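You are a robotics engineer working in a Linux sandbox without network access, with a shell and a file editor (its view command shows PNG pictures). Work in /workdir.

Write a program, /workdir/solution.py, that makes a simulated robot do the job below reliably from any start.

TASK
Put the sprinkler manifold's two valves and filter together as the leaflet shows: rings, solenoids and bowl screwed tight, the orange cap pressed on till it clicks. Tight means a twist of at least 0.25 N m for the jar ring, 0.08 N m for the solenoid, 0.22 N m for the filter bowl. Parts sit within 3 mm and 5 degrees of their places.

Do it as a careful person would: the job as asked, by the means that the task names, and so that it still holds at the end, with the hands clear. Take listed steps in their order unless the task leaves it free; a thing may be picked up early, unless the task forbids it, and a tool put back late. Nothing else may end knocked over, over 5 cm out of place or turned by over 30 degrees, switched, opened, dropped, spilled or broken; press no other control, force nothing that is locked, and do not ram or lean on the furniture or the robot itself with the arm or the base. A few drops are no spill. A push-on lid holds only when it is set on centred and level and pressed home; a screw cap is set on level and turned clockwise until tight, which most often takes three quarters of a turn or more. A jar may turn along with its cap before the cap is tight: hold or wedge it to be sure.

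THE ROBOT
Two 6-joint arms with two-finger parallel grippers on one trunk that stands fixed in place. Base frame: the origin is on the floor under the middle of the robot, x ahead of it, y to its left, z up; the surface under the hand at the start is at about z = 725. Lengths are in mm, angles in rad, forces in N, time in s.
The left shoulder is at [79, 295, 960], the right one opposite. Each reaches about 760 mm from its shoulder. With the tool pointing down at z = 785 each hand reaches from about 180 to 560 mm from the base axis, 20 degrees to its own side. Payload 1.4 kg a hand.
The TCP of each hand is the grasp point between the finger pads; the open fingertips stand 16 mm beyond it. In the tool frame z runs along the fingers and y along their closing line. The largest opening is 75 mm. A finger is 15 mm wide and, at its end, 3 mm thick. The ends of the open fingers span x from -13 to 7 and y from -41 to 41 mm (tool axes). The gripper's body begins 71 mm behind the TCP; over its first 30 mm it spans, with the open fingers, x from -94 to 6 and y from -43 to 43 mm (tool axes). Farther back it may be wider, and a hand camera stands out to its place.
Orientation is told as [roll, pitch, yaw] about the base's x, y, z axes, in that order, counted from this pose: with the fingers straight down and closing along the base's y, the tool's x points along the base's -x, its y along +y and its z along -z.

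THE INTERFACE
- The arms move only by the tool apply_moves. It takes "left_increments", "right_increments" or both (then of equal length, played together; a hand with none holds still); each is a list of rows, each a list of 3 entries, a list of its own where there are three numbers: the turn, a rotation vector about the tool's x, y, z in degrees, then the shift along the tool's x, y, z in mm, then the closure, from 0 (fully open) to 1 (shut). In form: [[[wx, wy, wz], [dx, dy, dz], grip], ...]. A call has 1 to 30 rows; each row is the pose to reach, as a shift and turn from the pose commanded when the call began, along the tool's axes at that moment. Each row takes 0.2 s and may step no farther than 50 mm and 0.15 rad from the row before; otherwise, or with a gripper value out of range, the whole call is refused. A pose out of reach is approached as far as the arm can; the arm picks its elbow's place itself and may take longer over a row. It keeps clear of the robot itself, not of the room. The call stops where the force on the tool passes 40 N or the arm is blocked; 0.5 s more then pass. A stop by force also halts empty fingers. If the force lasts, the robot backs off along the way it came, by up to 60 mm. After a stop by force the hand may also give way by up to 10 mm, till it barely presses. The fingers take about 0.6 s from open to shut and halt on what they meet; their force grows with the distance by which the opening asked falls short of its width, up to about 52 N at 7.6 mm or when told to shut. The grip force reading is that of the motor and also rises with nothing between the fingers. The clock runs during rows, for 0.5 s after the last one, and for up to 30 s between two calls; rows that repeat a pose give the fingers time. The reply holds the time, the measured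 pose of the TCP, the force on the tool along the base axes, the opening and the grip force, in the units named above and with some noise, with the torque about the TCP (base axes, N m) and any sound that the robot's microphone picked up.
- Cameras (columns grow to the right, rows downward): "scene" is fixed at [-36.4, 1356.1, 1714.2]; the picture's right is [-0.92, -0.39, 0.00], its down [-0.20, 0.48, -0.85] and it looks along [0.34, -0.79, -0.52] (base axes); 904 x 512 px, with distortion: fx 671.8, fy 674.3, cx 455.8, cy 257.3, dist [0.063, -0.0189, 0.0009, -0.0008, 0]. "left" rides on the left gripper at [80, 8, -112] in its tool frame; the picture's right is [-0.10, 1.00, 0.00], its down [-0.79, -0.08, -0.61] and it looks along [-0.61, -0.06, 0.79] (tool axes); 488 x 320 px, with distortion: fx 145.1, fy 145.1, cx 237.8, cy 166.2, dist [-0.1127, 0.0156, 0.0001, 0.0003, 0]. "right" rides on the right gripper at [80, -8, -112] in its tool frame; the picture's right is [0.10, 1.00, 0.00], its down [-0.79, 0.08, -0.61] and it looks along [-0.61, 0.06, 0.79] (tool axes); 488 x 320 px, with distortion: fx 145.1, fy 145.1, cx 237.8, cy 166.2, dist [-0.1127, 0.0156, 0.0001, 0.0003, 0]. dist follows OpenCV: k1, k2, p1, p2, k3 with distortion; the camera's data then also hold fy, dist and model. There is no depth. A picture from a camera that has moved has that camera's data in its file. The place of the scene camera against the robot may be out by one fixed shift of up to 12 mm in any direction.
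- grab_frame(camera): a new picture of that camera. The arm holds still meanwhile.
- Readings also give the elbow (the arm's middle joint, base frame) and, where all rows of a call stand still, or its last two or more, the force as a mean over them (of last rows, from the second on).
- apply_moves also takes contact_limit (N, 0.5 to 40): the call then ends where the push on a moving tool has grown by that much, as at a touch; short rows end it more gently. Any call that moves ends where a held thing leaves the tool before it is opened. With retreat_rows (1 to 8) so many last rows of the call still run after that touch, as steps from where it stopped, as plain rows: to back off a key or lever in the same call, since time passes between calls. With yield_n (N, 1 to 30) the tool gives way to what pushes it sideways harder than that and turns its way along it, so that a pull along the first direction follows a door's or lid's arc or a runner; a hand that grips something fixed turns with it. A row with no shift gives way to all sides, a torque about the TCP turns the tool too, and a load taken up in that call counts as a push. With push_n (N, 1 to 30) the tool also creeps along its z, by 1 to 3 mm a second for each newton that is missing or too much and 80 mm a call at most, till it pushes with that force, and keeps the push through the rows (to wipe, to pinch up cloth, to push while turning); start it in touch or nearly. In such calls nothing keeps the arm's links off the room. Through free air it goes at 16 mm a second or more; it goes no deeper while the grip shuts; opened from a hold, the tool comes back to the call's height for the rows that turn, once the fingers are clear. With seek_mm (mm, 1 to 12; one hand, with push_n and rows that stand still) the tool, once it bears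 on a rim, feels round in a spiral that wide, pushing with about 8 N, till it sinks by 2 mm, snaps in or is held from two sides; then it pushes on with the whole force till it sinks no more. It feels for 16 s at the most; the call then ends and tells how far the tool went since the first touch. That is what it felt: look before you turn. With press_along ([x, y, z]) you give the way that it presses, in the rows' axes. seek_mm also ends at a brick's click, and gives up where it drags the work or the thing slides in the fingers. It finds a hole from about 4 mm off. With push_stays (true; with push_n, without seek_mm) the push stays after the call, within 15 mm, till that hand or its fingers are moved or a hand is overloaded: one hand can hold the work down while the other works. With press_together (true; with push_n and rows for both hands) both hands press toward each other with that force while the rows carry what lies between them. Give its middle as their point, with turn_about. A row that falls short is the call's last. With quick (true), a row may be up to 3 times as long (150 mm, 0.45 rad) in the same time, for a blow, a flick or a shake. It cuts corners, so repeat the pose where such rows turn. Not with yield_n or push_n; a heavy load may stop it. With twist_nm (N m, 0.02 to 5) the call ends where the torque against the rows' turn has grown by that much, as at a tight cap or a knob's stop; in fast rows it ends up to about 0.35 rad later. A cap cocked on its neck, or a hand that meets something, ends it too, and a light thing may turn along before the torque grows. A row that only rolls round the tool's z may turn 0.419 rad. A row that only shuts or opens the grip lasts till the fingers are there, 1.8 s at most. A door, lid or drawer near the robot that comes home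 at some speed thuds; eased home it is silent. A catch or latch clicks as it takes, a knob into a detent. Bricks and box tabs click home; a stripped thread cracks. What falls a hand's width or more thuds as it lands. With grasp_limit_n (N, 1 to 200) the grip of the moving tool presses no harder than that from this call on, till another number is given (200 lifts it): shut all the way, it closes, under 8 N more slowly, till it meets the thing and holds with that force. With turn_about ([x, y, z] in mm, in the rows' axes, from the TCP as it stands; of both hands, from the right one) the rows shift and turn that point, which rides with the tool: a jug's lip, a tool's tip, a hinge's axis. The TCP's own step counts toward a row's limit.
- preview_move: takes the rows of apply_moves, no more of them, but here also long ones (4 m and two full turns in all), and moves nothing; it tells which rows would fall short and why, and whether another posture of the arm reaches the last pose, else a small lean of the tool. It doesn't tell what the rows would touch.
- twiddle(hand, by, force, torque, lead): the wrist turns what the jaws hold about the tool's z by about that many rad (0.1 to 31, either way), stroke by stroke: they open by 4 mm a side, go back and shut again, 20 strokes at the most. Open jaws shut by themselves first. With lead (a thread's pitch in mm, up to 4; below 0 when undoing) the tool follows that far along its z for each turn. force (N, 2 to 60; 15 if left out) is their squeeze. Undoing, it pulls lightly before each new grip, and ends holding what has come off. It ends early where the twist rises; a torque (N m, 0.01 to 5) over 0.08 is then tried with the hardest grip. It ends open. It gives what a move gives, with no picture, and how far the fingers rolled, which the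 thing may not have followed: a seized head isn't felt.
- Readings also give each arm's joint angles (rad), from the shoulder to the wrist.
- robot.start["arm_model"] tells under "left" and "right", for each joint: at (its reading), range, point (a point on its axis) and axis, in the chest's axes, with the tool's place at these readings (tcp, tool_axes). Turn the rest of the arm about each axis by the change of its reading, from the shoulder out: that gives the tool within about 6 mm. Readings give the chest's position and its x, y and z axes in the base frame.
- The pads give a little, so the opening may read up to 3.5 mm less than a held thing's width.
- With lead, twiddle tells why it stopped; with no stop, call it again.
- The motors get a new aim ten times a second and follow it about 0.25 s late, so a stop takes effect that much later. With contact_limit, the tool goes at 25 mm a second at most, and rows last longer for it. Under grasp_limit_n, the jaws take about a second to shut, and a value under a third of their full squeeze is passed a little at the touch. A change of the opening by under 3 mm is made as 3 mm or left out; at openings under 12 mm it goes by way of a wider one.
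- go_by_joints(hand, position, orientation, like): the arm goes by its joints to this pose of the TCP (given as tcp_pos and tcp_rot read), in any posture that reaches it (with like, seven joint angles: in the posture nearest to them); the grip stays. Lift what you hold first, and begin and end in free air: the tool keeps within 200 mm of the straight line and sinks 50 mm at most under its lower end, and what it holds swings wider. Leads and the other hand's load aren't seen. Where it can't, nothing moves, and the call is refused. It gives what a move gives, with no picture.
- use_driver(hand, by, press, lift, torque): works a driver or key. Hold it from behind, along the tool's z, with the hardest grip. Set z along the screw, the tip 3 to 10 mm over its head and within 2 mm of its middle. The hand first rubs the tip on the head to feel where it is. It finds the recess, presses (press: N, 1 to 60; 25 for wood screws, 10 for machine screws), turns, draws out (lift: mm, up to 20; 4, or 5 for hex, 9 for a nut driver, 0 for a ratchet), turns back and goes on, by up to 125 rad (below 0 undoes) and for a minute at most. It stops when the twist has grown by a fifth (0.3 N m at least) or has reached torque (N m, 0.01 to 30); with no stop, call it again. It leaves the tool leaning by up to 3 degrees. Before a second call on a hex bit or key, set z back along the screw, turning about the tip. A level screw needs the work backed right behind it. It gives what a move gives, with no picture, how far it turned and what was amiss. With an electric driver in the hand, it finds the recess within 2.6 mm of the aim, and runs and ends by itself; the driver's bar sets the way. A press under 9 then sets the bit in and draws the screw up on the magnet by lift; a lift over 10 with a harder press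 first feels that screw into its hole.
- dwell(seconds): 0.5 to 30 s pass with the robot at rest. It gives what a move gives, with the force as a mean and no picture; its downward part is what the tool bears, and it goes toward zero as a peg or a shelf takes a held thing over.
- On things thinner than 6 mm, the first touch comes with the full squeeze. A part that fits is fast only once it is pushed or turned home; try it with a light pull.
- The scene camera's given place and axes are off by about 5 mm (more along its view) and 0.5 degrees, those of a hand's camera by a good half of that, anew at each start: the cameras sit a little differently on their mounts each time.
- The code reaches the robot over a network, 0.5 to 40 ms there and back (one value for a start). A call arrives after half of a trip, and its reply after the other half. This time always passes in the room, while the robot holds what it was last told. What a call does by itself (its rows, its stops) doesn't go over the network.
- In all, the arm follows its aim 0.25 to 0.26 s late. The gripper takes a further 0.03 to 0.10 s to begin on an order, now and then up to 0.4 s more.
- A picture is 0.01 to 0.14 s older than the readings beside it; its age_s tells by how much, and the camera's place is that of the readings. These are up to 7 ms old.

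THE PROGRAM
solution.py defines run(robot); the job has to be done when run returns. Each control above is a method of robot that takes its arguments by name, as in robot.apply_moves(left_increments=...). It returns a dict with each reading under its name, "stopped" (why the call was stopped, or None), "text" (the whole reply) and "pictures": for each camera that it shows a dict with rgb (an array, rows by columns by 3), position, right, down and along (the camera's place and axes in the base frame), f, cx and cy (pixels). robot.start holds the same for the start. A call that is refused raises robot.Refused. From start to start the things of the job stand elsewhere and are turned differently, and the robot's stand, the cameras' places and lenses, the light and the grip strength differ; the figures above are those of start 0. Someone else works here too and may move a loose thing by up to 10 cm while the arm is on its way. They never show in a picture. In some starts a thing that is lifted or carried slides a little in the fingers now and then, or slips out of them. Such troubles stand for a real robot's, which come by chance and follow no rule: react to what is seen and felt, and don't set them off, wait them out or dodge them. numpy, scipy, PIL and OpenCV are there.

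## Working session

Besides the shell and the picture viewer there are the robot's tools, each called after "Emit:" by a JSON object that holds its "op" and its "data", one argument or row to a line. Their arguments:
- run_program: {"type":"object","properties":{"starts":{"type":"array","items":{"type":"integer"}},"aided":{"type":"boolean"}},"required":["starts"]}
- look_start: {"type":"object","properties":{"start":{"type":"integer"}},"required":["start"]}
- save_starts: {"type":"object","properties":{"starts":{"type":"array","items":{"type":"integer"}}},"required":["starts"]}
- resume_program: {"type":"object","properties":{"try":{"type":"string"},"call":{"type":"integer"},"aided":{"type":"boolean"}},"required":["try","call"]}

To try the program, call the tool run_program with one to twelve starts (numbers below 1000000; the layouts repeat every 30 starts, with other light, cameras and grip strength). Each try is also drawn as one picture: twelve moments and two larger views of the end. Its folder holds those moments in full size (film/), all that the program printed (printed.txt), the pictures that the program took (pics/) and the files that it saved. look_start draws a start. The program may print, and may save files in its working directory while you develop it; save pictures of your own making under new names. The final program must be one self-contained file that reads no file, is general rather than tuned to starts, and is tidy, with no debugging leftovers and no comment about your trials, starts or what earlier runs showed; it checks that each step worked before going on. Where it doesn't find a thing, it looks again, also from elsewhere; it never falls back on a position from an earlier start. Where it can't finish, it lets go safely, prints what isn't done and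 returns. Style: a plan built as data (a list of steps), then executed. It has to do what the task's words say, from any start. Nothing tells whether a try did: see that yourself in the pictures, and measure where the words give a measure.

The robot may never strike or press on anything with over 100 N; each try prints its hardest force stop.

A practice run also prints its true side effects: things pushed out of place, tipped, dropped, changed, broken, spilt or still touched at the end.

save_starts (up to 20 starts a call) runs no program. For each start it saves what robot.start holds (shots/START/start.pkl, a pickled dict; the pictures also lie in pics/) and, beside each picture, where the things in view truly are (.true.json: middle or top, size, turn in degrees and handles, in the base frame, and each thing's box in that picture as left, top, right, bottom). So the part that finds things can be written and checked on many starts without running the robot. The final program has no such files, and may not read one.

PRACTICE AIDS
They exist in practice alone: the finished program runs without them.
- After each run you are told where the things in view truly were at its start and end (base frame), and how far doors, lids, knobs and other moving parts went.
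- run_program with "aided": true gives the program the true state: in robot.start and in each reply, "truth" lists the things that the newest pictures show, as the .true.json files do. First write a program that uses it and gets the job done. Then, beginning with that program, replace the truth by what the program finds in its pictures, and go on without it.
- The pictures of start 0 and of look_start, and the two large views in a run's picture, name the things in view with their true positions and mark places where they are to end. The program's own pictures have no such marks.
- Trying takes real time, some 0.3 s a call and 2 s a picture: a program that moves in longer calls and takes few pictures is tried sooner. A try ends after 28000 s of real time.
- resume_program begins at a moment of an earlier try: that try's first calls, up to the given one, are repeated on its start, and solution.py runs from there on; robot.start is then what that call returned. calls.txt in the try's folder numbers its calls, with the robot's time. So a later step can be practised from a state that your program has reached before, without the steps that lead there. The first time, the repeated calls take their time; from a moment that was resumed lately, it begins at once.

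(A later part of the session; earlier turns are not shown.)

```bash
cd /workdir; cat src/f_bench.py
```

```text
# ---------------------------------------------------------------- the bench: looking and getting about

LINK = Lathe([(0, -40, MIRROR), (42, -40), (42, 40), (0, 40)])
UNSEEN = [(Box((-300, 230), (-360, 360), (-12, 95)), frame())]
CAMERA_NOISE = spread(.03 * DEG, .12)


def find_board(pictures):
    """The board's rough pose: a wooden oblong with a dark middle, on green, in the fixed camera."""
    view, cell = View(pictures["scene"]), 4
    xs, ys = np.arange(100, 1100, cell), np.arange(-800, 700, cell)
    pixels = view.project(np.stack(grid(xs, ys, [BOARD_TOP]), 1))
    red, green, blue = np.log(view.sample(pixels) + 10).T
    warmth = np.clip(2 * red - green - blue, -.2, .8) * view.shows(pixels)
    top = np.dstack([warmth.reshape(len(xs), -1), .5 * np.clip(green, 3.8, 4.8).reshape(len(xs), -1)])
    best = (-np.inf, None)
    for heading in np.arange(-24, 25, 3) * DEG:
        x, y, _ = (np.stack(grid(np.arange(-65, 66), np.arange(-100, 101), [0]), 1) * cell @ turn(Z, heading)).T
        wood = (abs(x) < BOARD_HALF[0]) & (abs(y) < BOARD_HALF[1])
        dark = (abs(x - 35) < 48) & (abs(y) < 122)
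        rim = (abs(x + 15) < BOARD_HALF[0] + 15) & (abs(y) < BOARD_HALF[1] + 20) & ~wood
        wood &= ~dark
        pattern = np.stack([wood / wood.sum() - .6 * rim / rim.sum() - .4 * dark / dark.sum(),
                            .4 * wood / wood.sum() - .4 * dark / dark.sum()], 1).reshape(131, 201, 2)
        score = cv2.matchTemplate(top.astype(np.float32), pattern.astype(np.float32), cv2.TM_CCORR)
        i, j = np.unravel_index(score.argmax(), score.shape)
        if score[i, j] > best[0]:
            best = score[i, j], frame(turn(Z, heading), (xs[i + 65], ys[j + 100], BOARD_TOP))
    return best[1]


def likeness(seen, expected):
    ratio = np.log((seen + 12) / (expected + 12))
    light = ratio.mean(-1, keepdims=True)
    return np.exp(-.5 * ((light[..., 0] / .45) ** 2 + (norm(ratio - light) / .18) ** 2))


def search(score, mean, covariance, rounds, draws, random):
    """The cross-entropy method: draw, keep the best and draw again around them."""
    for _ in range(rounds):
        tries = np.vstack([mean, random.multivariate_normal(mean, covariance, draws, method="eigh")])
        scores = score(tries)
        best = tries[np.argsort(-scores)[:draws // 8]]
        mean, covariance = best[:draws // 16].mean(0), .2 * covariance + .9 * np.cov(best.T)
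    return best[0], scores.max()


@cache
def part_balls(kind):
    """Balls along the rims and flanks of a part."""
    balls = []
    for radius, _, low, high in kind.shape.drums:
        z, a = grid(np.linspace(low + 1, high - 1, int((high - low) / 14) + 2),
                    np.linspace(0, 2 * np.pi, int(radius / 2) + 4, endpoint=False))
        balls.append(np.c_[(radius - 1) * np.cos(a), (radius - 1) * np.sin(a), z, 1 + 0 * z])
    return np.vstack(balls)


class Bench:
    """What is known of the board, the manifold, the parts and the two arms."""

    def __init__(self, robot):
        self.robot = robot
        self.arms = [Arm(robot, hand) for hand in SIDES]
        self.board = find_board(robot.start["pictures"])
        self.manifold, self.manifold_doubt = self.board, spread(0, 0)
        self.parts, self.surveyed = [], False
        self.goodwill = 0.      # toward faint finds; it grows as a part is sought in vain
        self.loosen(.6)
        self.random = np.random.default_rng(0)

    def other(self, arm):
        return self.arms[arm is self.arms[0]]

    def missing(self, kind):
        return kind.count - sum(part.kind is kind for part in self.parts)

    def loosen(self, play):
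        """The manifold may have shifted between its cleats, and the board on the table."""
        self.manifold_doubt = self.manifold_doubt + spread((1e-5, 1e-5, play / 150), (play, play, 1e-3))
        for arm in self.arms:
            arm.calibration.loosen(play)

    def fixture(self, *skipped):
        """The board, the manifold and the parts that are fitted to it."""
        return (placed(self.board, BOARD) + placed(self.manifold, MANIFOLD)
                + [p.body for p in self.parts if p.port and p not in skipped])

    def scenery(self, *skipped):
        """The table and the loose parts."""
        skipped += tuple(arm.part for arm in self.arms)
        return placed(self.board, TABLE) + [p.body for p in self.parts if not p.port and p not in skipped]

    def all_but(self, *skipped):
        return self.fixture(*skipped) + self.scenery(*skipped)

    def arm_bodies(self, arm):
        return arm.bodies(arm.pose) + [(LINK, shift(*p)) for p in arm.link_balls(arm.readings)]

    def obstacles(self, *skipped):
        return self.all_but(*skipped) + placed(self.board, SURROUNDINGS + ([] if self.surveyed else UNSEEN))

    def on_floor(self, points):
        """The places on the board or the table below some points."""
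        local = carry(inverse(self.board), points)
        local[..., 2] = np.where((abs(local[..., :2]) < BOARD_HALF).all(-1), 0, -BOARD_THICK)
        return carry(self.board, local)

    def on_top(self, points):
        """The places where things would land if they fell at some points."""
        eye = self.board[:3, 3] + 1e5 * Z
        rays = unit(points - eye)
        return eye + rays * cast(placed(self.board, TABLE) + self.fixture(), eye, rays)[0][:, None]

    # ---- looking

    def look(self, arm):
        """Take a picture with a hand's camera, and find the camera's pose by the fixture."""
        view = View(self.robot.grab_frame(camera=arm.hand)["pictures"][arm.hand])
        expected = view.pose = arm.calibration.camera(arm.readings)
        doubt = arm.calibration.doubt(arm.readings) + CAMERA_NOISE
        others = self.scenery() + [(a.part.body[0], a.pose @ a.hold) for a in self.arms if a.part]
        view.hands = arm.bodies(arm.pose) + self.arm_bodies(self.other(arm))
        view.balance(self.fixture() + others)
        fits = []
        for more, wanted in ((0, .33), (4, .25), (15, 0)):
            fits.append((*self.fit_camera(arm, view, expected, doubt + spread(more * DEG / 5, more), others), more))
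            if max(fit[0] for fit in fits) > wanted:
                break
        share, pose, manifold_motion, before, after, more = max(fits, key=lambda fit: fit[0] - fit[-1] / 300)
        view.trusted = share > .25
        view.pose = pose if view.trusted else expected
        if view.trusted:
            for each in self.arms:
                each.calibration.loosen(more * (share > fits[0][0] + .1))
            # What the picture alone says is what the fit has gained over the prediction.
            stiffness = np.linalg.inv(before[:6, :6])
            noise = np.linalg.inv(np.linalg.inv(after[:6, :6]) - .9999 * stiffness)
            step = untwist(pose @ inverse(expected), expected[:3, 3])
            seen = twist(step + noise @ stiffness @ step, expected[:3, 3]) @ expected
            arm.calibration.learn(arm.readings, seen, noise + CAMERA_NOISE)
            self.shift_manifold(manifold_motion, after[6:, 6:])
        view.hands[:len(PALM) + 2] = arm.bodies(view.pose @ inverse(arm.mount))
        seen_by(self, arm, view, locals())  #dbg
        return view

    def fit_camera(self, arm, view, expected, doubt, others):
        """Fit the camera and the manifold together: the share of the outline that was found, the
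        camera's pose, the manifold's motion, and the doubt about both before and after."""
        view.pose, middle = expected, self.manifold[:3, 3]
        before = np.block([[doubt, np.zeros((6, 6))], [np.zeros((6, 6)), self.manifold_doubt]])
        blur = view.focal[0] * np.sqrt(np.trace(doubt[:3, :3]) + np.trace(doubt[3:, 3:]) / 200 ** 2)
        if blur > 6:
            self.place_roughly(view, doubt, others)
        for reach in (8, 5, 3) if blur > 4 else (5, 3):
            view.hands[:len(PALM) + 2] = arm.bodies(view.pose @ inverse(arm.mount))
            edges = find_edges(view, self.fixture(), others, reach)
            if edges is None:
                return 0, expected, frame(), before, before
            slopes = np.c_[-edges.slopes(view.eye), edges.slopes(middle) * (edges.owners >= len(BOARD))[:, None]]
            prior = np.r_[untwist(expected @ inverse(view.pose), view.eye), np.zeros(6)]
            x, information, share = fit_edges([edges], slopes, prior, before * 3, reach)
            view.pose = twist(x[:6], view.eye) @ view.pose
        return share, view.pose, twist(x[6:], middle), before, np.linalg.inv(information / 3 + np.linalg.inv(before))

    def shift_manifold(self, motion, doubt):
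        self.manifold, self.manifold_doubt = motion @ self.manifold, doubt
        for part in self.parts:
            if part.port:
                part.pose = motion @ part.pose

    def place_roughly(self, view, doubt, others):
        """Bring the camera near its pose by the colours of the board, the manifold and the table."""
        pixels = view.pixels(6)
        rays = view.rays(pixels)
        depth, colours, _ = cast(self.fixture() + others, view.eye, rays)
        free = cast(view.hands, view.eye, rays)[2] < 0
        mask = np.zeros(view.image.shape[:2], np.float32)
        mask[tuple(pixels[free].astype(int).T[::-1])] = 1
        mask = cv2.dilate(mask, np.ones((6, 6)))
        points = view.eye + rays * np.minimum(depth, 1e4)[:, None]
        near = (abs(carry(inverse(self.board), points) + [40, 0, 0]) < [185, 350, 100]).all(1)
        keep = self.random.permutation(np.flatnonzero(free & near & np.isfinite(colours[:, 0])))[:900]
        soft, stiffness = cv2.GaussianBlur(view.image, None, 1.5), np.linalg.inv(doubt)

        def score(xs):
            pixels = view.project(carry(inverse(twist(xs, view.eye)), points[keep]))
            shown = view.sample(pixels, mask) * view.shows(pixels)
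            return (((likeness(view.sample(pixels, soft), colours[keep]) - .5) * shown).sum(1)
                    - .5 * ((xs @ stiffness) * xs).sum(1))
        if len(keep):
            view.pose = twist(search(score, np.zeros(6), doubt * 1.5, 9, 240, self.random)[0], view.eye) @ view.pose

    # ---- getting about

    def rooms(self, arm, angles, obstacles, opening=None):
        """For each set of angles, how far the arm, with what it holds, is from the obstacles, and
        how much more than 30 mm from the other arm."""
        balls = hand_balls(arm["opening"] if opening is None else opening)
        if arm.part:
            load = part_balls(arm.part.kind)
            balls = np.vstack([balls, np.c_[carry(arm.hold, load[:, :3]), load[:, 3]]])
        links = arm.link_balls(angles)
        points = np.concatenate([carry(arm.tool_at(angles), balls[:, :3]), links], 1)
        radii = np.r_[balls[:, 3], np.full(links.shape[1], 40)]
        return np.c_[gaps(obstacles, points, radii).min(1),
                     gaps(self.arm_bodies(self.other(arm)), points[:, ::5], radii[::5] + 30).min(1)]

    def room(self, *arguments):
        return self.rooms(*arguments).min(1)

    def detours(self, arm, ends):
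        """Corners of ways between two poses: first straight over the bench at some height, then at random."""
        outward = unit((ends[:, :3, 3] - arm.shoulder[:3, 3]) * [1, 1, 0])
        start, stop = angles = arm.angles_for(ends)
        for inward, level in product((.25, -.1), (0, 50, 80, 110, 140, 175, 210)):
            rise = np.maximum(BOARD_TOP + level - ends[:, 2, 3], 0)[:, None] * (level > 0)
            yield start, *arm.angles_for(moved(ends, rise * (Z - inward * outward))), stop
        high = np.c_[angles[:, :1], np.tile(arm.angles_for(self.rest_pose(arm))[1:], (2, 1))]
        for _ in range(80):
            lifted = arm.angles_for(moved(ends, self.random.normal((0, 0, 20), 12, (2, 3))))
            lifted = np.where(slack(lifted)[:, None] > .02, lifted, angles)
            far = lifted + self.random.uniform(.1, 1, (2, 1)) * (high - lifted) + self.random.normal(0, .08, (2, 6))
            yield start, lifted[0], *far, lifted[1], stop

    def route(self, arm, tool):
        """Joint readings that lead to a pose, over whatever stands between, and the room at each; or None."""
        ends, obstacles = np.array([arm.aim, tool]), self.obstacles()
        wanted = np.minimum(self.rooms(arm, arm.angles_for(ends), obstacles) - 1.5, 14)
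        best = (-np.inf, None)
        for number, corners in enumerate(map(np.array, self.detours(arm, ends))):
            if best[0] >= -number / 7 or wanted[1].min() < -2:
                break
            if slack(corners[1:-1]).min() < min(.02, slack(corners[[0, -1]]).min()) or np.isnan(corners).any():
                continue
            path = np.vstack([np.linspace(a, b, int(norm(b - a) / .035) + 2)[1:] for a, b in zip(corners, corners[1:])])
            away = norm(arm.tool_at(path)[:, None, :3, 3] - ends[:, :3, 3])[..., None]
            room = self.rooms(arm, path, obstacles)
            spare = (room - np.minimum((wanted + .15 * away).min(1), 14)).min()
            needed = np.minimum((wanted + .3 * np.maximum(away - 20, 0)).min(1), 4)
            if spare > best[0] and (room > needed).all() and slack(path).min() > min(slack(corners).min(), 0) - .01:
                best = spare, (path, room.min(1))
        number > 7 and note("route", number, best[0], wanted)  #dbg
        return best[1]

    def travel(self, arm, tool, make_way=True):
        if arm.adrift:
            with suppress(self.robot.Refused):
                arm.go_by_joints(arm.command)
        way, other = self.route(arm, tool), self.other(arm)
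        if way is None and make_way and not other.part:
            self.park(other, False)
            way = self.route(arm, tool)
        if way is None:
            arm.mishaps.append(arm.angles_for(tool))
            raise Trouble("no clear way for the arm")
        path, room = way
        if not arm.follow(path, np.clip(1.3 * minimum_filter1d(room, 5), 7, 28 if arm.part else 39)):
            raise Trouble("the arm was stopped on its way")
        arm.adrift = norm(arm.command[:3, 3] - arm.reading[:3, 3]) > 5

    def rest_pose(self, arm):
        return tool_pose(arm.shoulder[:3, 3] + (240, 110 * arm.side, -20), 25 * DEG * arm.side)

    def park(self, arm, make_way=True):
        if norm(arm.pose[:3, 3] - self.rest_pose(arm)[:3, 3]) > 40:
            self.travel(arm, self.rest_pose(arm), make_way)

    def viewpoints(self, arm, target, distance=150, elevation=55 * DEG, aside=0.):
        """Tool poses that show a point, with their costs, the nearest to the wish first."""
        offset = target - arm.shoulder[:3, 3]
        swing, tilt, below, far = grid(np.arange(-60, 61, 15) * DEG, np.arange(-20, 51, 10) * DEG,
                                       np.array([4, 12, 22]) * DEG, distance * np.array([1, 1.2, 1.45, 1.75, 2.1]))
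        heading = np.arctan2(offset[1], offset[0]) + swing
        tools = tool_pose(np.zeros(3), heading, tilt)
        sight = tool_pose(np.zeros(3), heading, tilt + below)[:, :3, 2]
        tools[:, :3, 3] = target - far[:, None] * sight - (tools @ arm.mount)[:, :3, 3]
        angles = arm.angles_for(tools)
        cost = (3 * np.log(far / distance) + 2 * abs(np.pi / 2 - tilt - below - elevation)
                + abs(swing - aside) + abs(below - 12 * DEG) + arm.dislike(angles))
        order = np.argsort(cost)
        order = order[slack(angles[order]) > .1]
        obstacles = self.obstacles()
        for first in range(0, len(order), 25):
            some = order[first:first + 25]
            for i in some[self.room(arm, angles[some], obstacles) > 18]:
                yield cost[i], tools[i]

    def look_at(self, arm, target, **wish):
        for _, tool in self.viewpoints(arm, target, **wish):
            self.travel(arm, tool)
            return self.look(arm)
        raise Trouble("no place to look from")

    def look_closely(self, target):
        """Two pictures of a place, from different sides."""
        arm = self.arms[int(carry(inverse(self.board), target)[1] < 10)]
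        self.park(self.other(arm))
        first = np.sign(target[1] - (arm.pose @ arm.mount)[1, 3]) * 35 * DEG
        return [self.look_at(arm, target, distance=125, elevation=50 * DEG, aside=aside) for aside in (first, -first)]

    def survey(self):
        """Pictures of the whole working area. The first survey also calibrates the hands; later
        ones look from other places."""
        stations = np.array([(-60, 60, 0), (-130, 20, -30), (40, 130, 25), (-170, 160, 25), (-110, 270, -20),
                             (60, 280, -30), (50, 260, 30)])
        views = []
        for arm in self.arms:
            self.park(self.other(arm))
            own = []
            for x, y, aside in stations + self.surveyed * self.random.uniform(-1, 1, stations.shape) * (40, 30, 20):
                target = carry(self.board, (x, y * arm.side, 0))
                own.append(self.look_at(arm, target, distance=220, aside=aside * DEG * arm.side))
            if not self.surveyed:
                arm.find_fingers(own[:4])
            views += [view for view in own if view.trusted]
        return views
```

```bash
cd /workdir; cat src/j_fitting.py
```

```text
# ---------------------------------------------------------------- fitting

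@dataclass(frozen=True)
class Narrow:
    """Where a part has to find its way: its lip goes over a post or into a bore."""
    rim: float              # the height of the post's or bore's rim above the board
    radius: float
    slant: float = 0        # the lip comes down with its near edge low over a post, its far edge into a bore
    lip: float = 0          # the height of the lip on the part
    hidden: bool = False    # it is a hole out of sight, in the bottom of a wider bore
    tight: float = 0        # so much of the way's end takes a firm push


@dataclass(frozen=True)
class Step:
    """Heights are those of the part's foot above the board."""
    kind: Kind
    port: str
    narrow: Narrow
    rest: float             # where it comes to rest
    guides: tuple = ()      # the kinds of parts that it is aimed at, if not the port itself
    fasten: object = None   # how it is then screwed or pressed on
    home: float = None      # and where that leaves it
    torque: float = None    # N m
    pitch: float = None
    lean: float = 8 * DEG   # at most, as it rests
    play: float = 3.5       # and how far it may then be from its place

    def pose(self, bench, height):
        return bench.manifold @ shift(*PORTS[self.port], height)

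    def top(self, bench):
        """The height of whatever stands on the port."""
        return max([self.narrow.rim] + [self.misfit(bench, part.pose)[2] + part.kind.length
                                        for part in bench.parts if part.port == self.port])

    def plan_leg(self, bench, part):
        rim, slant = self.narrow.rim, self.narrow.slant
        if self.kind.soft:
            return plan_leg(bench, part, self.pose(bench, rim + 3), slants=(slant / 2, slant))
        return plan_leg(bench, part, self.pose(bench, self.rest), sweep=3 if self.torque else 0,
                        slants=(0, slant)[:1 + bool(slant)], rise=self.top(bench) + 11 - self.rest)

    def misfit(self, bench, pose):
        """How far a part is off the port's axis, how it leans and how high it is."""
        local = inverse(self.pose(bench, 0)) @ pose
        middle = carry(local, self.kind.shape.middle) - self.kind.shape.middle
        return norm(middle[:2]), angle_between(local[:3, 2], Z), middle[2]

    def is_placed(self, bench, part):
        offset, lean, height = self.misfit(bench, part.pose)
        return offset < self.play and lean < self.lean and height < self.rest + self.play

    def is_caught(self, height):
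        """Whether a part so far down is in its thread or its tight fit, where a pull would lift the manifold."""
        return height < self.rest + (self.narrow.tight or -2.5)

    def is_done(self, bench, part):
        """A part that has been felt to be home is given the benefit of the pictures' doubt."""
        _, lean, height = self.misfit(bench, part.pose)
        upright = lean < (3.5 + 1.5 * part.corrections if self.narrow.tight else 5) * DEG
        down = self.fasten and height < self.home + 2 + part.tight + min(part.corrections, 1.5)
        firm = part.tight or self.fasten not in (screw, snap_on)
        return self.is_placed(bench, part) and (not self.fasten or upright and down and firm)


def sight(bench, step, arms, doubtful=False):
    """Measure the held part against its guides in the same pictures, so the cameras' errors cancel."""
    views = [bench.look(arm) for arm in arms]
    parts = [p for p in bench.parts if p.port == step.port and p.kind in step.guides]
    guides = [p.body for p in parts] or placed(bench.manifold, [MOUTHS[step.port]])
    others = [body for body in bench.all_but(*parts) if parts or norm(body[1][:3, 3] - guides[0][1][:3, 3]) > 1]
    others.append((arms[0].part.body[0], arms[0].pose @ arms[0].hold))
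    centre = step.pose(bench, step.narrow.rim)[:3, 3]
    for view in views:
        doubt = spread(1e-4, (.9, .9, .2), along(unit(centre - view.eye))[:3, :3])
        motion = fit_bodies([view], guides, others, centre, doubt, (3,), above=centre[2] - 40)[0]
        note("guide", untwist(motion, centre)[3:])  #dbg
        view.pose, view.hands = inverse(motion) @ view.pose, placed(inverse(motion), view.hands)
    check_hold(bench, arms[0], views, doubtful or step.kind.soft)


class Insertion:
    """Sets a held part in its place as one does by hand: it comes down slanting and a little
    short, slides on till its low edge meets the wall, and straightens as it sinks."""

    def __init__(self, bench, step, arm, near):
        self.bench, self.step, self.arm, self.arms, self.near = bench, step, arm, [arm], near
        self.narrow, self.bias, self.station = step.narrow, np.zeros(6), None
        if step.kind.soft:
            self.forward = unit(near[:3, 1] * [1, 1, 0]) * -np.sign(arm.hold[1, 3])
        else:
            self.forward = unit(np.cross(near[:3, 1], Z))
            self.forward *= np.sign(self.forward @ (near[:3, 3] - self.arm.shoulder[:3, 3]))
        self.across = np.cross(Z, self.forward)
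        self.seat = step.rest + self.narrow.lip - self.narrow.rim
        self.above = step.top(bench) + 11 + self.narrow.lip - self.narrow.rim

    @property
    def point(self):
        return self.step.pose(self.bench, self.narrow.rim)[:3, 3]

    def tool(self, up, ahead=0., aside=0., slant=0., roll=0.):
        """The tool's pose with the lip's middle so far from the rim's."""
        level = self.step.pose(self.bench, self.narrow.rim - self.narrow.lip)
        lean = twist(np.r_[roll * self.forward - slant * self.across, np.zeros(3)], self.point + up * Z)
        tool = lean @ moved(tool_for(level, self.arm.hold, self.near), up * Z)
        return moved(tool, ahead * self.forward + aside * self.across)

    def play(self, *stations):
        """Run on through stations (the arguments of tool), in small steps from each to the next."""
        stations = np.array([np.r_[station, np.zeros(5)][:5] for station in (self.station, *stations)])
        rows = [row for a, b in zip(stations, stations[1:])
                for row in np.linspace(a, b, int(norm((a - b) * [1, 1, 1, 50, 50]) / 2) + 2)[1:]]
        self.station = stations[-1]
        if not self.arm.through([twist(self.bias, self.point) @ self.tool(*row) for row in rows]):
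            raise Trouble("the hand was stopped")

    def steer(self):
        """Make up for what the part has lagged sideways."""
        miss = carry((self.tool(*self.station) - self.arm.pose) @ self.arm.hold, self.narrow.lip * Z)[:2]
        if norm(miss) > 1:
            self.bias = self.bias + np.r_[0, 0, 0, np.clip(.6 * miss, -1.5, 1.5), 0]

    def home_in(self, station, across, height, tries=4):
        self.station = station
        self.bias = home_in(self.arm, self.tool(*station), self.point, 5 * Z, across, height, self.bias, tries)

    @property
    def lip(self):
        return carry(self.arm.pose @ self.arm.hold, self.narrow.lip * Z)

    @property
    def depth(self):
        """How far the lip is below the rim."""
        return self.point[2] - self.lip[2]

    def reachable(self, slant):
        """As much of a slant as the arm can reach."""
        slants = slant * np.linspace(1, 0, 5)
        angles = self.arm.angles_for(np.array([(self.tool(-2, 3, 0, s), self.tool(self.above, 0, 0, s)) for s in slants]))
        return slants[np.minimum(slack(angles).min(1), .04).argmax()]

    def approach(self):
        """Bring the part over whatever stands on the port, and the other hand's camera beside it."""
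        bench, step, slant = self.bench, self.step, self.reachable(max(self.narrow.slant, 0))
        bench.travel(self.arm, self.tool(self.above, slant=slant))
        self.arms += watch(bench, self.arm, step.pose(bench, step.top(bench))[:3, 3])
        sight(bench, step, self.arms)
        self.home_in((self.above - 4, 0, 0, slant), 1.2, 2, 3)

    def lower(self, goal, slant=0.):
        """Go down to a height, never far ahead of the part; where it catches, look and rock it."""
        for size in (1, 2, 0):
            before = -np.inf
            while before + 2 < self.depth < -goal - 1.5:
                before = self.depth
                self.play((max(goal - 2, -before - 9), 0, 0, slant))
                self.steer()
                state(self.bench, self.arm, self.step, "sink")  #dbg
            if self.depth > -goal - 1.5 or not size:
                return self.depth > -goal - 2
            sight(self.bench, self.step, self.arms, size > 1)
            low, rock = max(goal - 2.5, -self.depth - 6), 2.5 * DEG * size
            self.play(*[(low, (1 + size) * np.cos(a), (1 + size) * np.sin(a), self.reachable(-rock * np.cos(a)), -rock * np.sin(a))
                        for a in np.arange(7) * 72 * DEG], (low, 0, 0, slant))
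            state(self.bench, self.arm, self.step, "rocked")  #dbg

    def hover(self, ahead, aside, slant, doubtful=False):
        """Come to just above the rim, and aim."""
        up = 4 + self.narrow.radius * abs(slant)
        if self.depth < -up - 35 and not self.lower(up + 5, slant):
            raise Blocked(f"something is in the way of the {self.step.kind.name}")
        self.home_in((up + 1, ahead, aside, slant), 9, 9, 1)
        sight(self.bench, self.step, self.arms, doubtful)
        self.home_in((up, ahead, aside, slant), .5, 1.2)
        state(self.bench, self.arm, self.step, "entry")  #dbg

    def enter(self):
        """Get the lip past the rim; where it catches, circle a little."""
        _, ahead, aside, slant = self.station
        self.play(*[(-1.2, ahead, aside, slant), (-1.7, 2, aside, slant), (-3.2, 1)] * bool(slant), (-4.5,))
        self.steer()
        state(self.bench, self.arm, self.step, "enter")  #dbg
        if self.depth < 2.2:
            self.play(*[(-3.5, 3 * np.cos(a) - 1.5 * bool(slant), 3 * np.sin(a)) for a in np.arange(8) * 72 * DEG], (-4.5,))
            state(self.bench, self.arm, self.step, "circled")  #dbg
        return self.depth > min(2, -self.seat - 1)

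    def sink(self):
        """Go on down to the seat, and push a tight fit home."""
        loose = self.seat + self.narrow.tight
        if not self.lower(loose):
            return False
        self.play((loose - 1,))
        if self.narrow.tight:
            press(self.arm, self.point, (3, 6, 9, 12, 16, 20), 3 - self.seat - self.depth)
            state(self.bench, self.arm, self.step, "pushed")  #dbg
        return not self.narrow.tight or self.depth > -loose - 1

    def insert(self):
        for number, (slanted, aside) in enumerate([(1, 0), (1, 0), (0, 0), (1, 1), (1, -1)]):
            slant = self.reachable(self.narrow.slant * slanted)
            short = np.clip(self.narrow.radius / 4, 1.2, 3) if slant else .4
            self.hover(-short, aside, slant, number > 0)
            if self.enter() and self.sink():
                return
            self.arm.straight(moved(self.arm.aim, (max(self.depth, 0) + 10) * Z), 5)
        raise Blocked(f"the {self.step.kind.name} does not go in")

    def touch(self, up, place):
        """Set the lip down on a bottom of about this height with a light push; tell where it has got to."""
        self.play((up + 6, *self.station[1:3]), (up + 6, *place))
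        self.home_in((up + 2.5, *place), .7, 9, 2)
        angles = self.arm.angles_for(twist(self.bias, self.point) @ self.tool(up - 2, *place))
        if not self.arm.follow([angles, angles + self.arm.give(angles, self.point, -5 * Z)], 2):
            raise Trouble("the hand was stopped")
        state(self.bench, self.arm, self.step, f"touch {place}")  #dbg
        return np.array([self.forward, self.across, Z]) @ (self.lip - self.point)

    def feel(self):
        """Find a hidden hole by touch: first feel how deep the bottom is beside it, then try
        the likeliest place that is left, again and again, till the part sinks deeper than that."""
        self.hover(0, 0, 0)
        places = np.stack(grid(np.arange(-5, 5.1, .5), np.arange(-3, 3.1, .5)), 1)
        touches = [self.touch(0, (0, 3.2))]
        for _ in range(14):
            bottom = np.clip(max(touch[2] for touch in touches), -3, 2.5)
            odds = np.exp(-norm((places - (-.5, 0)) / (3, 1.8)) ** 2)
            for *place, up in touches:
                near = .9 * np.exp(-(norm(places - place) / 1.4) ** 4)
                odds *= near + .02 if up < bottom - 2.5 else 1 - near
            touches.append(self.touch(bottom, places[odds.argmax()]))
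            if touches[-1][2] < min(bottom, 1) - 2.5:
                return
        raise Blocked(f"the {self.step.kind.name} does not go in")

    def dab(self):
        """A close-fitting cap is held level and set down lightly, at place after place along a spiral,
        till it sinks. Rubbing it over the rim would tip the manifold."""
        for number in range(36):
            if not number % 12:
                self.hover(0, 0, 0)
            place = .55 * np.sqrt(number) * np.array([np.cos(2.4 * number), np.sin(2.4 * number)])
            if self.touch(0, place)[2] < -5:
                press(self.arm, self.point, (3, 6, 9))
                state(self.bench, self.arm, self.step, "touch pushed")  #dbg
                if self.depth > 7.5:
                    return
        raise Blocked(f"the {self.step.kind.name} does not go on")

    def hook(self):
        """A ring that is held by its wall is hooked over the post, drawn against it and levelled."""
        slant = self.reachable(self.narrow.slant)
        self.hover(-2, 0, slant)
        self.play((2, -2, 0, slant), (2, 2, 0, slant))
        for _ in range(2):
            sight(self.bench, self.step, self.arms)
            miss = (self.arm.pose @ self.arm.hold)[:3, 3] - self.point
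            ahead, aside = miss @ self.forward, miss @ self.across
            state(self.bench, self.arm, self.step, "hooked")  #dbg
            if ahead > -.9 and abs(aside) < .6:
                break
            self.play(self.station + (0, .9 * max(-ahead - .3, 0), -.9 * aside, 0, 0))
        self.play((-2, *self.station[1:3], min(slant, 4 * DEG)))
        state(self.bench, self.arm, self.step, "levelled")  #dbg


def press(arm, point, forces, travel=np.inf):
    """Push straight down on a point, harder and harder, till the hand has gone so far; tell whether a
    snap ended it. The command runs ahead by what the joints give, so the hand keeps its place and its angle."""
    aim, start, bias = arm.aim, arm.pose, np.zeros(6)
    for force in forces:
        angles = arm.angles_for(twist(bias, point) @ aim)
        arm.follow([angles + arm.give(angles, point, -force * Z)], 3)
        drift, snapped = untwist(arm.pose @ inverse(start), point), "snap" in arm.reply["text"]
        note("press", force, drift[3:], sounds(arm))  #dbg
        if snapped or -drift[5] > travel or arm.reply["stopped"]:
            break
        bias = bias - drift * [.5, .5, .5, .75, .75, 0]
    arm.follow([arm.angles_for(aim)], 6)
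    return snapped


def snap_on(bench, step, part):
    """Press on the middle of a cap with the shut fingers' lower corner till it clicks. A cap that
    bears the full push twice in silence has clicked before."""
    point, choices, obstacles = carry(part.pose, part.kind.length * Z), [], bench.obstacles()
    for arm in bench.arms:
        offset = point - arm.shoulder[:3, 3]
        swing, tilt = grid(np.arange(-45, 46, 15) * DEG, np.arange(15, 71, 5) * DEG)
        tools = tool_pose(point, np.arctan2(offset[1], offset[0]) + swing, tilt) @ shift(*-CORNERS[0])
        angles = arm.angles_for(moved(tools, 8 * Z))
        costs = reach_cost(angles) + 2 * tilt + abs(swing) + 10 / np.clip(bench.room(arm, angles, obstacles, 0), .1, 7)
        costs = np.where(slack(angles) > .15, costs, np.inf)
        choices.append((costs.min(), arm, tools[costs.argmin()]))
    cost, arm, tool = min(choices, key=lambda choice: choice[0])
    if cost > 10:
        raise Trouble(f"no way to press on the {part.kind.name}")
    come_near(bench, arm, tool, 0)
    bench.look(arm)
    bias = home_in(arm, moved(tool, 4 * Z), point, 5 * Z, 1, 1.2)
    arm.straight(twist(bias, point) @ moved(tool, -1.5 * Z), 3)
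    part.corrections += 1
    part.tight = press(arm, point, range(6, 39, 4)) or part.corrections > 1
    withdraw(bench, arm)


def push_down(bench, step, part):
    """Push a ring down its post with the open fingertips, one on its high side and one on its low."""
    rim, width = step.pose(bench, step.narrow.rim)[:3, 3], 2 * step.narrow.radius + 4.5
    stance = Stance(bench, Grips(pinches(part.kind)), step.pose(bench, step.narrow.rim - 2.4), bench.obstacles(part))
    stance.costs += 3 * abs(stance.rolled[:, :3, 0] @ unit(part.axis * [1, 1, 0]))
    _, leg = stance.best(1)
    if leg is None:
        raise Trouble(f"no way to press on the {part.kind.name}")
    above = max(part.middle[2] + part.kind.length / 2 + width / 2 * norm(part.axis[:2]) - rim[2], 0)
    arm, rotation, point = leg.arm, frame(leg.take[:3, :3]), rim + above * Z
    tool = moved(rotation, point - min(carry(rotation, CORNERS[:2]), key=lambda corner: corner[2]))
    come_near(bench, arm, moved(tool, 3 * Z), width)
    error = arm["opening"] - width
    if abs(error) > .7:
        arm.set_opening(width + 8)
        arm.set_opening(width - error)
    bench.look(arm)
    bias = home_in(arm, moved(tool, 8 * Z), rim, 5 * Z, 9, 9, tries=1)
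    bench.look(arm)
    bias = home_in(arm, moved(tool, 3 * Z), rim, 5 * Z, .5, 1.2, bias)
    arm.straight(twist(bias, rim) @ moved(tool, -2 * Z), 2)
    press(arm, point, (1, 2, 3, 4, 5.5, 7, 9, 11, 14, 17, 20, 24, 28), above + 14)
    arm.straight(moved(tool, 4 * Z), 6)
    withdraw(bench, arm)


def straighten(bench, step, part):
    """Hold a part that leans in a tight bore near its top, push it home and set it upright."""
    stance = Stance(bench, Grips.of(part.kind), part.pose, bench.obstacles(part))
    stance.costs += (part.kind.length - stance.grips.tools[:, 2, 3:]) / 15
    _, leg = stance.best(0)
    part.corrections += 1
    if leg is None:
        raise Trouble(f"no way to set the {part.kind.name} straight")
    arm, hold = leg.arm, grasp(bench, part, leg)
    press(arm, step.pose(bench, step.narrow.rim)[:3, 3], (3, 6, 9, 12), 5)
    tool = tool_for(step.pose(bench, step.misfit(bench, arm.pose @ hold)[2] - 1), hold, arm.pose)
    home_in(arm, tool, tool[:3, 3], np.zeros(3), .6, 9)
    part.pose = arm.pose @ hold
    note("straightened", np.array(step.misfit(bench, part.pose)) * [1, 57.3, 1])  #dbg
    loosen_grip(arm)
    withdraw(bench, arm)


def best_stroke(bench, part, pose):
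    """The grip and the angle for the strokes that screw a part down to a pose."""
    stance, choices = Stance(bench, Grips.of(part.kind), pose, bench.obstacles(part)), []
    for costs, arm in zip(stance.costs, bench.arms):
        # A camera close behind a neighbour sees too little.
        eyes = (stance.rolled @ stance.grips.tools[:, None] @ arm.mount)[..., :3, 3]
        costs += (50 - gaps(bench.fixture(part), eyes, 0, 50)) / 5
    for sweep in (13, 11, 9, 7, 5, 3):
        cost, leg = stance.best(sweep)
        choices.append((cost + 25 / sweep, leg, sweep * 10 * DEG))
    _, leg, span = min(choices, key=lambda choice: choice[0])
    if leg is None:
        raise Trouble(f"no way to turn the {part.kind.name}")
    return leg, span


def arc(tool, centre, start, end, step=.14):
    """Poses of the tool on its way clockwise round an upright axis."""
    angles = np.linspace(start, end, int(abs(end - start) / step) + 2)[1:]
    return twist(np.outer(-angles, np.eye(6)[2]), centre) @ tool


def gauge(bench, step, arm, part):
    """Look at a part on its thread: how high it is, and how far the last stroke has dragged the work."""
    height, expected = step.misfit(bench, part.pose)[2], inverse(arm.pose) @ part.pose
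    bench.loosen(1)
    view, part.pose = bench.look(arm), step.pose(bench, height)
    dragged = (part.pose - arm.pose @ expected)[:3, 3] * (1 - Z)
    if not view.trusted or norm(dragged) > 7:
        raise Trouble(f"the {part.kind.name} is not seen where it was let go of")
    refit(bench, part, [view], spread(1 * DEG, (.8, .8, 1.5)))
    found(bench, part, None, [view], "screw")  #dbg
    offset, _, height = step.misfit(bench, part.pose)
    if offset > 3.5:
        raise Trouble(f"the {part.kind.name} is off its thread")
    part.pose = step.pose(bench, height)
    return height, dragged


def stroke(arm, part, leg, tools, torque):
    """Grip, turn and let go; tell how far the hand turned and whether the twist stopped it."""
    arm.squeeze(part.kind.squeeze)
    if abs(arm["opening"] - 2 * leg.radius + 1.5) > 4:
        raise Trouble(f"the fingers missed the {part.kind.name}")
    start = arm.pose
    free = arm.through(tools, twist_nm=torque)
    stalled, turned = "torque" in (arm.reply["stopped"] or ""), -rotvec((arm.pose @ inverse(start))[:3, :3])[2]
    note("turn", turned / DEG, arm["opening"], arm["gripper_force"], "STALL" * stalled, [s for s in sounds(arm) if "torque" not in s])  #dbg
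    if free:
        arm.through([arm.pose])
    arm.set_opening(open_width(leg.radius))
    return turned, stalled


def screw(bench, step, part):
    """Turn a part clockwise, stroke by stroke, till it is down and the twist stops the hand at once.
    The strokes begin so as to make up for the arm's lag, and end so as not to drag the board along."""
    leg, span = best_stroke(bench, part, step.pose(bench, step.home))
    arm, grip = leg.arm, inverse(leg.target) @ leg.take
    part.pose = step.pose(bench, step.misfit(bench, part.pose)[2])
    note("stroke", arm.hand, span / DEG, angle_between(leg.take[:3, 2], -Z) / DEG)  #dbg
    come_near(bench, arm, part.pose @ grip, open_width(leg.radius))
    bench.look(arm)
    arm.straight(part.pose @ grip, 7)
    torque, stalls, idle, lag, lead = 1.8 * step.torque, 0, 0., np.zeros(3), np.zeros(3)
    for number in range(int(2 * np.pi * ((step.rest - step.home) / step.pitch + 5) / span)):
        height, dragged = gauge(bench, step, arm, part)
        idle += span * (height < step.home + 1.5)
        if height < step.home + 3:
            # Fingers that slip on a part that is down have turned it harder than was asked.
            part.tight = stalls >= 2 or idle > 2 * np.pi * (2.5 / step.pitch + 2)
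        elif stalls >= 2:
            torque, stalls = 1.5 * torque, 0
        if part.tight or torque > 3 * step.torque:
            break
        tool, centre = part.pose @ grip, part.pose[:3, 3]
        if number:
            lag, lead = (lag + arm.lag(centre) * (1 - Z)) / 2, np.clip(lead - .7 * dragged, -5, 5)
        note("drag", dragged[:2], "lag", lag[:2], "lead", lead[:2], "h", height)  #dbg
        tools = arc(moved(tool, -1.5 * Z), centre, 0, span, .14 if height > step.home + 1.6 else .08)
        turned, stalled = stroke(arm, part, leg, moved(tools, np.linspace(lag, lead, len(tools) + 1)[1:]), torque)
        stalls = stalls + 1 if stalled and turned < 15 * DEG else 0
        part.pose = step.pose(bench, max(height - step.pitch * turned / (2 * np.pi), step.home - 1))
        arm.through(moved(np.array([*arc(part.pose @ grip, centre, turned, 0), part.pose @ grip]), lag))
    withdraw(bench, arm)
```

```bash
cd /workdir; cat src/i_skills.py; cat dev/t108.py; ls runs/039_start167 runs/039_start167/cases | head -80
```

```text
# ---------------------------------------------------------------- taking and setting down

def refit(bench, part, views, doubt, centre=None, reaches=(5, 3)):
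    """Fit a part's pose to pictures; tell the share of its outline that was found."""
    centre = part.middle if centre is None else centre
    motion, _, share = fit_bodies(views, [part.body], bench.all_but(part), centre, doubt, reaches)
    note("refit", part.kind.name, len(views), untwist(motion, part.middle) * ([57] * 3 + [1] * 3), share)  #dbg
    part.pose = motion @ part.pose
    return share


def tool_for(target, hold, near):
    """The tool's pose that brings a held part to the target, rolled to be most like another."""
    m = target[:3, :3].T @ near[:3, :3] @ hold[:3, :3]
    return target @ frame(turn(Z, np.arctan2(m[1, 0] - m[0, 1], m[0, 0] + m[1, 1]))) @ inverse(hold)


def home_in(arm, tool, point, away, across, height=1., bias=np.zeros(6), tries=4):
    """Come to a pose from one side, again and again, till what the joints' friction leaves of
    the way is made up for. The miss is judged at a point; the correction is returned."""
    for attempt in range(tries):
        aim = twist(bias, point) @ tool
        if attempt:
            arrived = arm.through([moved(aim, k * away + s * tool[:3, 1])
                                   for k, s in ((.7, 0), (1, 2), (1, 0), (.65, 0), (.3, 0), (0, 0), (0, 0))])
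        else:
            arrived = arm.straight(aim, 7)
        if not arrived:
            raise Trouble("the hand was stopped")
        miss = untwist(tool @ inverse(arm.pose), point)
        note("miss", miss * ([57] * 3 + [1] * 3))  #dbg
        if norm(miss[3:]) > 11:
            raise Trouble("the hand is held back")
        if norm(miss[3:5]) < across and abs(miss[5]) < height or attempt == tries - 1:
            return bias + np.r_[np.zeros(5), miss[5]] / 2
        bias = np.clip(bias + np.clip(miss, -3, 3) * (.8 if attempt < 1 else .55), -8, 8)


def clear_of(bench, arm, tool, openings, wanted, way=None):
    """The nearest pose on the fingers' straight way out of a pose at which they have room."""
    backs = moved(tool, np.arange(25, 106, 10)[:, None] * (way_out(tool) if way is None else way))
    angles, obstacles = arm.angles_for(backs), bench.obstacles()
    room, apart = np.min([bench.rooms(arm, angles, obstacles, opening) for opening in openings], 0).T
    return backs[np.where((slack(angles) > .02) & (apart > -25), np.minimum(room, wanted), -np.inf).argmax()]


def come_near(bench, arm, tool, opening):
    bench.park(bench.other(arm))
    arm.set_opening(opening)
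    bench.travel(arm, clear_of(bench, arm, tool, [opening], 11))


def withdraw(bench, arm):
    arm.straight(clear_of(bench, arm, arm.aim, (0, 25, 50, FULL_OPENING), 7), 8)


def held_at(kind, tool, pose, grip):
    """A part's pose in the tool's frame once the fingers have brought it into their middle."""
    hold = inverse(tool) @ pose @ shift(*kind.shape.middle)
    if abs(hold[1, 2]) > .7:
        return inverse(grip)
    axis = unit(hold[:3, 2] * [1, 0, 1])
    place = hold[:3, 3] * [1, 0, 1] + inverse(grip)[:3, 3] * Y
    return frame(np.stack([np.cross(Y, axis), Y, axis], 1), place) @ shift(*-kind.shape.middle)


def reach_for(bench, part, leg):
    """Bring the open fingers round a part, if it is still there; the grip is returned."""
    grip = inverse(part.pose) @ leg.take
    come_near(bench, leg.arm, leg.take, open_width(leg.radius))
    view = bench.look(leg.arm)
    here, *others = Finder(bench, part.kind, [Evidence(view, bench, (part,))], (part,)).around(part.pose)
    found(bench, part, here, [view], "reach", others)  #dbg
    best = max([here] + [o for o in others if o.likely and o.worth > 3 * here.worth], key=lambda find: find.worth)
    offset, cosine = Part(part.kind, best.pose).middle - part.middle, best.pose[:3, 2] @ part.axis
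    if best.quality + best.share < 0 or norm(offset) > 12 or (abs(cosine) if part.kind.reversible else cosine) < .9:
        raise Missed(f"the {part.kind.name} has moved")
    line = unit(part.middle - view.eye)
    offset -= line * (offset @ line)
    if norm(offset) > 2.5:
        # Where the pictures disagree, the one from this hand tells best where the fingers must go.
        part.pose = moved(part.pose, offset)
        refit(bench, part, [view], spread(.3 * DEG, (1, 1, 1 + norm(offset) / 2), along(line)[:3, :3]))
    else:
        refit(bench, part, part.views + [view], spread(.3 * DEG, (1, 1, .3)))
    tool, part.views = part.pose @ grip, []
    home_in(leg.arm, tool, tool[:3, 3], 6 * way_out(tool), 1.3, .9, tries=3)
    return grip


def grasp(bench, part, leg):
    """Shut the fingers on a part; its pose in the tool's frame is returned."""
    arm, kind = leg.arm, part.kind
    grip = reach_for(bench, part, leg)
    arm.squeeze(kind.squeeze)
    note("shut", arm["opening"], 2 * leg.radius, arm["gripper_force"])  #dbg
    if not max(2 * leg.radius - 5, 1) < arm["opening"] < 2 * leg.radius + 2:
        raise Missed(f"the fingers missed the {kind.name}")
    bench.look(arm)
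    return held_at(kind, arm.pose, part.pose, grip)


def take(bench, part, leg):
    arm, hold = leg.arm, grasp(bench, part, leg)
    arm.part, arm.width, arm.hold, arm.holds = part, arm["opening"], hold, [hold]
    part.handled, part.seated, part.tight, part.corrections = True, False, False, 0
    if not arm.straight(moved(arm.aim, 22 * Z), 6):
        raise Trouble(f"the {part.kind.name} does not come away")


def unseat(bench, part):
    """On its stand a soft ring's wall cannot be got at. It is pinched across and worked up and
    sideways, twisting to and fro, so that it comes to lie askew."""
    part.pose = frame(EYE, part.middle - part.kind.shape.middle)
    _, leg = Stance(bench, Grips(pinches(part.kind)), part.pose, bench.obstacles(part)).best(3)
    if leg is None:
        raise Trouble(f"no way to take the {part.kind.name}")
    arm, share = leg.arm, np.arange(1, 71) / 70
    reach_for(bench, part, leg)
    arm.squeeze(7, 2 * leg.radius - 8)
    aside = arm.aim[:3, 1] * bench.random.choice((-1, 1))
    turns = np.outer(np.arccos(np.cos(14 * np.pi * share)) / np.pi, -20 * DEG * Z)
    tools = twist(np.c_[turns, np.outer(share, 14 * Z) + np.outer(share ** 2, 10 * aside)], part.middle) @ arm.aim
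    for stroke in np.split(tools, 7):
        arm.through(stroke)
    arm.set_opening(open_width(leg.radius))
    withdraw(bench, arm)


def check_hold(bench, arm, views, doubtful=False):
    """Measure the held part. It is taken to sit as it was gripped, unless the pictures are clearly
    better met if it has slid between the pads or, where in doubt, swung about the closing line."""
    part, tool, others = arm.part, arm.pose, bench.all_but(arm.part)
    doubtful = doubtful and part.kind is not CAP    # it is too stubby for a swing to show
    slips = [(0, 0, 0, 4 * np.cos(a), 0, 4 * np.sin(a)) for a in np.arange(6) * 60 * DEG]
    slips += [(0, swing * DEG, 0, 0, 0, 0) for swing in (-12, 0, 12) if doubtful]
    guesses = [(hold, .5, .5, 0) for hold in arm.holds]
    guesses += [(hold, 3 if doubtful else 1.5, 2, 3 if doubtful else 6) for hold in twist(np.array(slips), 8 * Z) @ arm.holds[0]]
    guesses += [(moved(arm.holds[0], -drop * tool[2, :3] * (1 - Y)), 1.5, 2, 13)
                for drop in np.arange(9, part.kind.length / 3.5, 4.5)]
    fits = []
    for hold, swing, slide, margin in guesses:
        doubt = spread(np.array([.5, swing, .5]) * DEG, (slide, .6, slide), tool[:3, :3])
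        motion = fit_bodies(views, [(part.kind.shape, tool @ hold)], others, carry(tool, 8 * Z), doubt, (4 + bool(margin), 3))[0]
        pose = motion @ tool @ hold
        fits.append((outline_met(views, (part.kind.shape, pose), others) - margin, margin, pose))
    _, slid, part.pose = max(fits, key=lambda fit: fit[0])
    arm.hold = inverse(tool) @ part.pose
    arm.holds[1:] = [arm.hold] if slid else arm.holds[1:]
    note("hold", np.array([f[0] for f in fits]).round(), "SLID" if slid else "", untwist(arm.hold @ inverse(arm.holds[0]), 8 * Z)[[1, 3, 4, 5]] * [57, 1, 1, 1])  #dbg
    mark(bench, part, views)  #dbg


def watch(bench, arm, point):
    """Bring the other hand's camera to where it sees a point from the side."""
    watcher = bench.other(arm)
    own = unit((point - (arm.pose @ arm.mount)[:3, 3]) * [1, 1, 0])
    choices = []
    for cost, tool in islice(bench.viewpoints(watcher, point, 160, 35 * DEG, -30 * DEG * watcher.side), 30):
        sight = unit((point - (tool @ watcher.mount)[:3, 3]) * [1, 1, 0])
        choices.append((cost + 3 * (sight @ own) ** 2, tool))
    if not choices:
        return []
    bench.travel(watcher, min(choices, key=lambda choice: choice[0])[1])
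    return [watcher]


def loosen_grip(arm, room=1):
    """Take the strain off the arm and open the fingers."""
    arm.through([arm.pose])
    arm.set_opening(open_width(arm["opening"] / 2 + room))


def let_go(arm):
    part, arm.part = arm.part, None
    part.pose = arm.pose @ arm.hold
    loosen_grip(arm, 1 + part.kind.soft)


def set_down(bench, leg):
    arm, part = leg.arm, leg.arm.part
    bench.travel(arm, moved(tool_for(leg.target, arm.hold, leg.put), 20 * Z))
    check_hold(bench, arm, [bench.look(arm)])
    arm.straight(moved(tool_for(leg.target, arm.hold, leg.put), -3.5 * Z), 5)
    let_go(arm)
    part.pose = frame(leg.target[:3, :3], np.r_[part.pose[:2, 3], leg.target[2, 3]])
    withdraw(bench, arm)


def put_back(bench, leg, origin):
    """Return the held part to where it was taken from, as it is held now or else as it was gripped."""
    arm = leg.arm
    with suppress(Trouble):
        arm.straight(clear_of(bench, arm, arm.pose, [arm["opening"]], 6, Z), 5)
    bench.park(bench.other(arm))
    if bench.route(arm, moved(tool_for(origin, arm.hold, leg.take), 20 * Z)) is None:
        arm.hold, arm.holds = arm.holds[0], arm.holds[:1]
    set_down(bench, replace(leg, put=leg.take, target=origin))
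from harness import *
import glob
D='/workdir/runs/039_start166';G=[int(l.split()[0]) for l in open(D+'/calls.txt') if 'grab_frame' in l]
F=dict(zip(G,[f for n,f in sorted((int(os.path.basename(f).split('_')[0]),f) for f in glob.glob(D+'/pics/*.png')) if n]))
def pic(f): return dict(json.load(open(f[:-3]+'json')),rgb=cv2.imread(f)[...,::-1].copy())
class Fake:
    start=pickle.load(open('/workdir/shots/16/start.pkl','rb'))
    def grab_frame(s,camera): return {'pictures':{camera:s.p}}
R=Fake();b=S.Bench(R);b.surveyed=True
def at(n):
    f=F[n];arm=b.arms['right' in f];R.p=pic(f);T=S.View(R.p).pose@S.inverse(arm.mount);a=S.joint_angles(T,arm.shoulder)
    arm.calibration.travel(a-arm.readings);arm.readings=a;v=b.look(arm);return v
for n in G[:14]: at(n)
for st in S.PLAN[:9]+S.PLAN[10:11]: b.parts.append(S.Part(st.kind,st.pose(b,st.home or st.rest),st.port))
step=S.PLAN[9];park=b.arms[0].angles_for(b.rest_pose(b.arms[0]))
print([n for n in G if 535<n<600],[n for n in G if 775<n<810])
ims=[]
for ns in ((790,792),tuple(n for n in G if 560<n<572)[-2:]):
    b.loosen(1.5);b.arms[0].readings=park;V=[at(n) for n in ns];print(ns,[v.trusted for v in V])
    part=S.Part(S.PLUNGER,step.pose(b,step.rest),handled=True,seated=True,views=V);b.parts.append(part)
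    dump(dict(b=b,part=part),f'../tmp/lean{ns[0]}.pkl')
    Fd=S.Finder(b,part.kind,[S.Evidence(v,b,(part,)) for v in V],(part,))
    for x in Fd.around(part.pose): print(' around',np.round(np.array(step.misfit(b,x.pose))*[1,57,1],1),round(x.quality,2),round(x.share,2),round(x.worth,3),x.likely)
    for h in np.arange(step.home or step.rest,step.rest+4,3):
        x=Fd.judge(step.pose(b,h),S.spread(2.5*S.DEG,(.8,.8,1.5)));print(' seat',h,np.round(np.array(step.misfit(b,x.pose))*[1,57,1],1),round(x.quality,2),round(x.share,2),round(x.worth,3),x.likely)
    print(S.examine(b,step,part),np.round(np.array(step.misfit(b,part.pose))*[1,57,1],1))
    for v in V: ims+=[closeup(v,step.pose(b,92)[:3,3],30,300),closeup(v,step.pose(b,92)[:3,3],30,300,[part.body])]
    b.parts.remove(part)
sheet(ims,4,'/workdir/tmp/a.jpg')
runs/039_start167:
calls.txt
film
film.png
pics
printed.txt
solution.pyls: cannot access 'runs/039_start167/cases': No such file or directory
```

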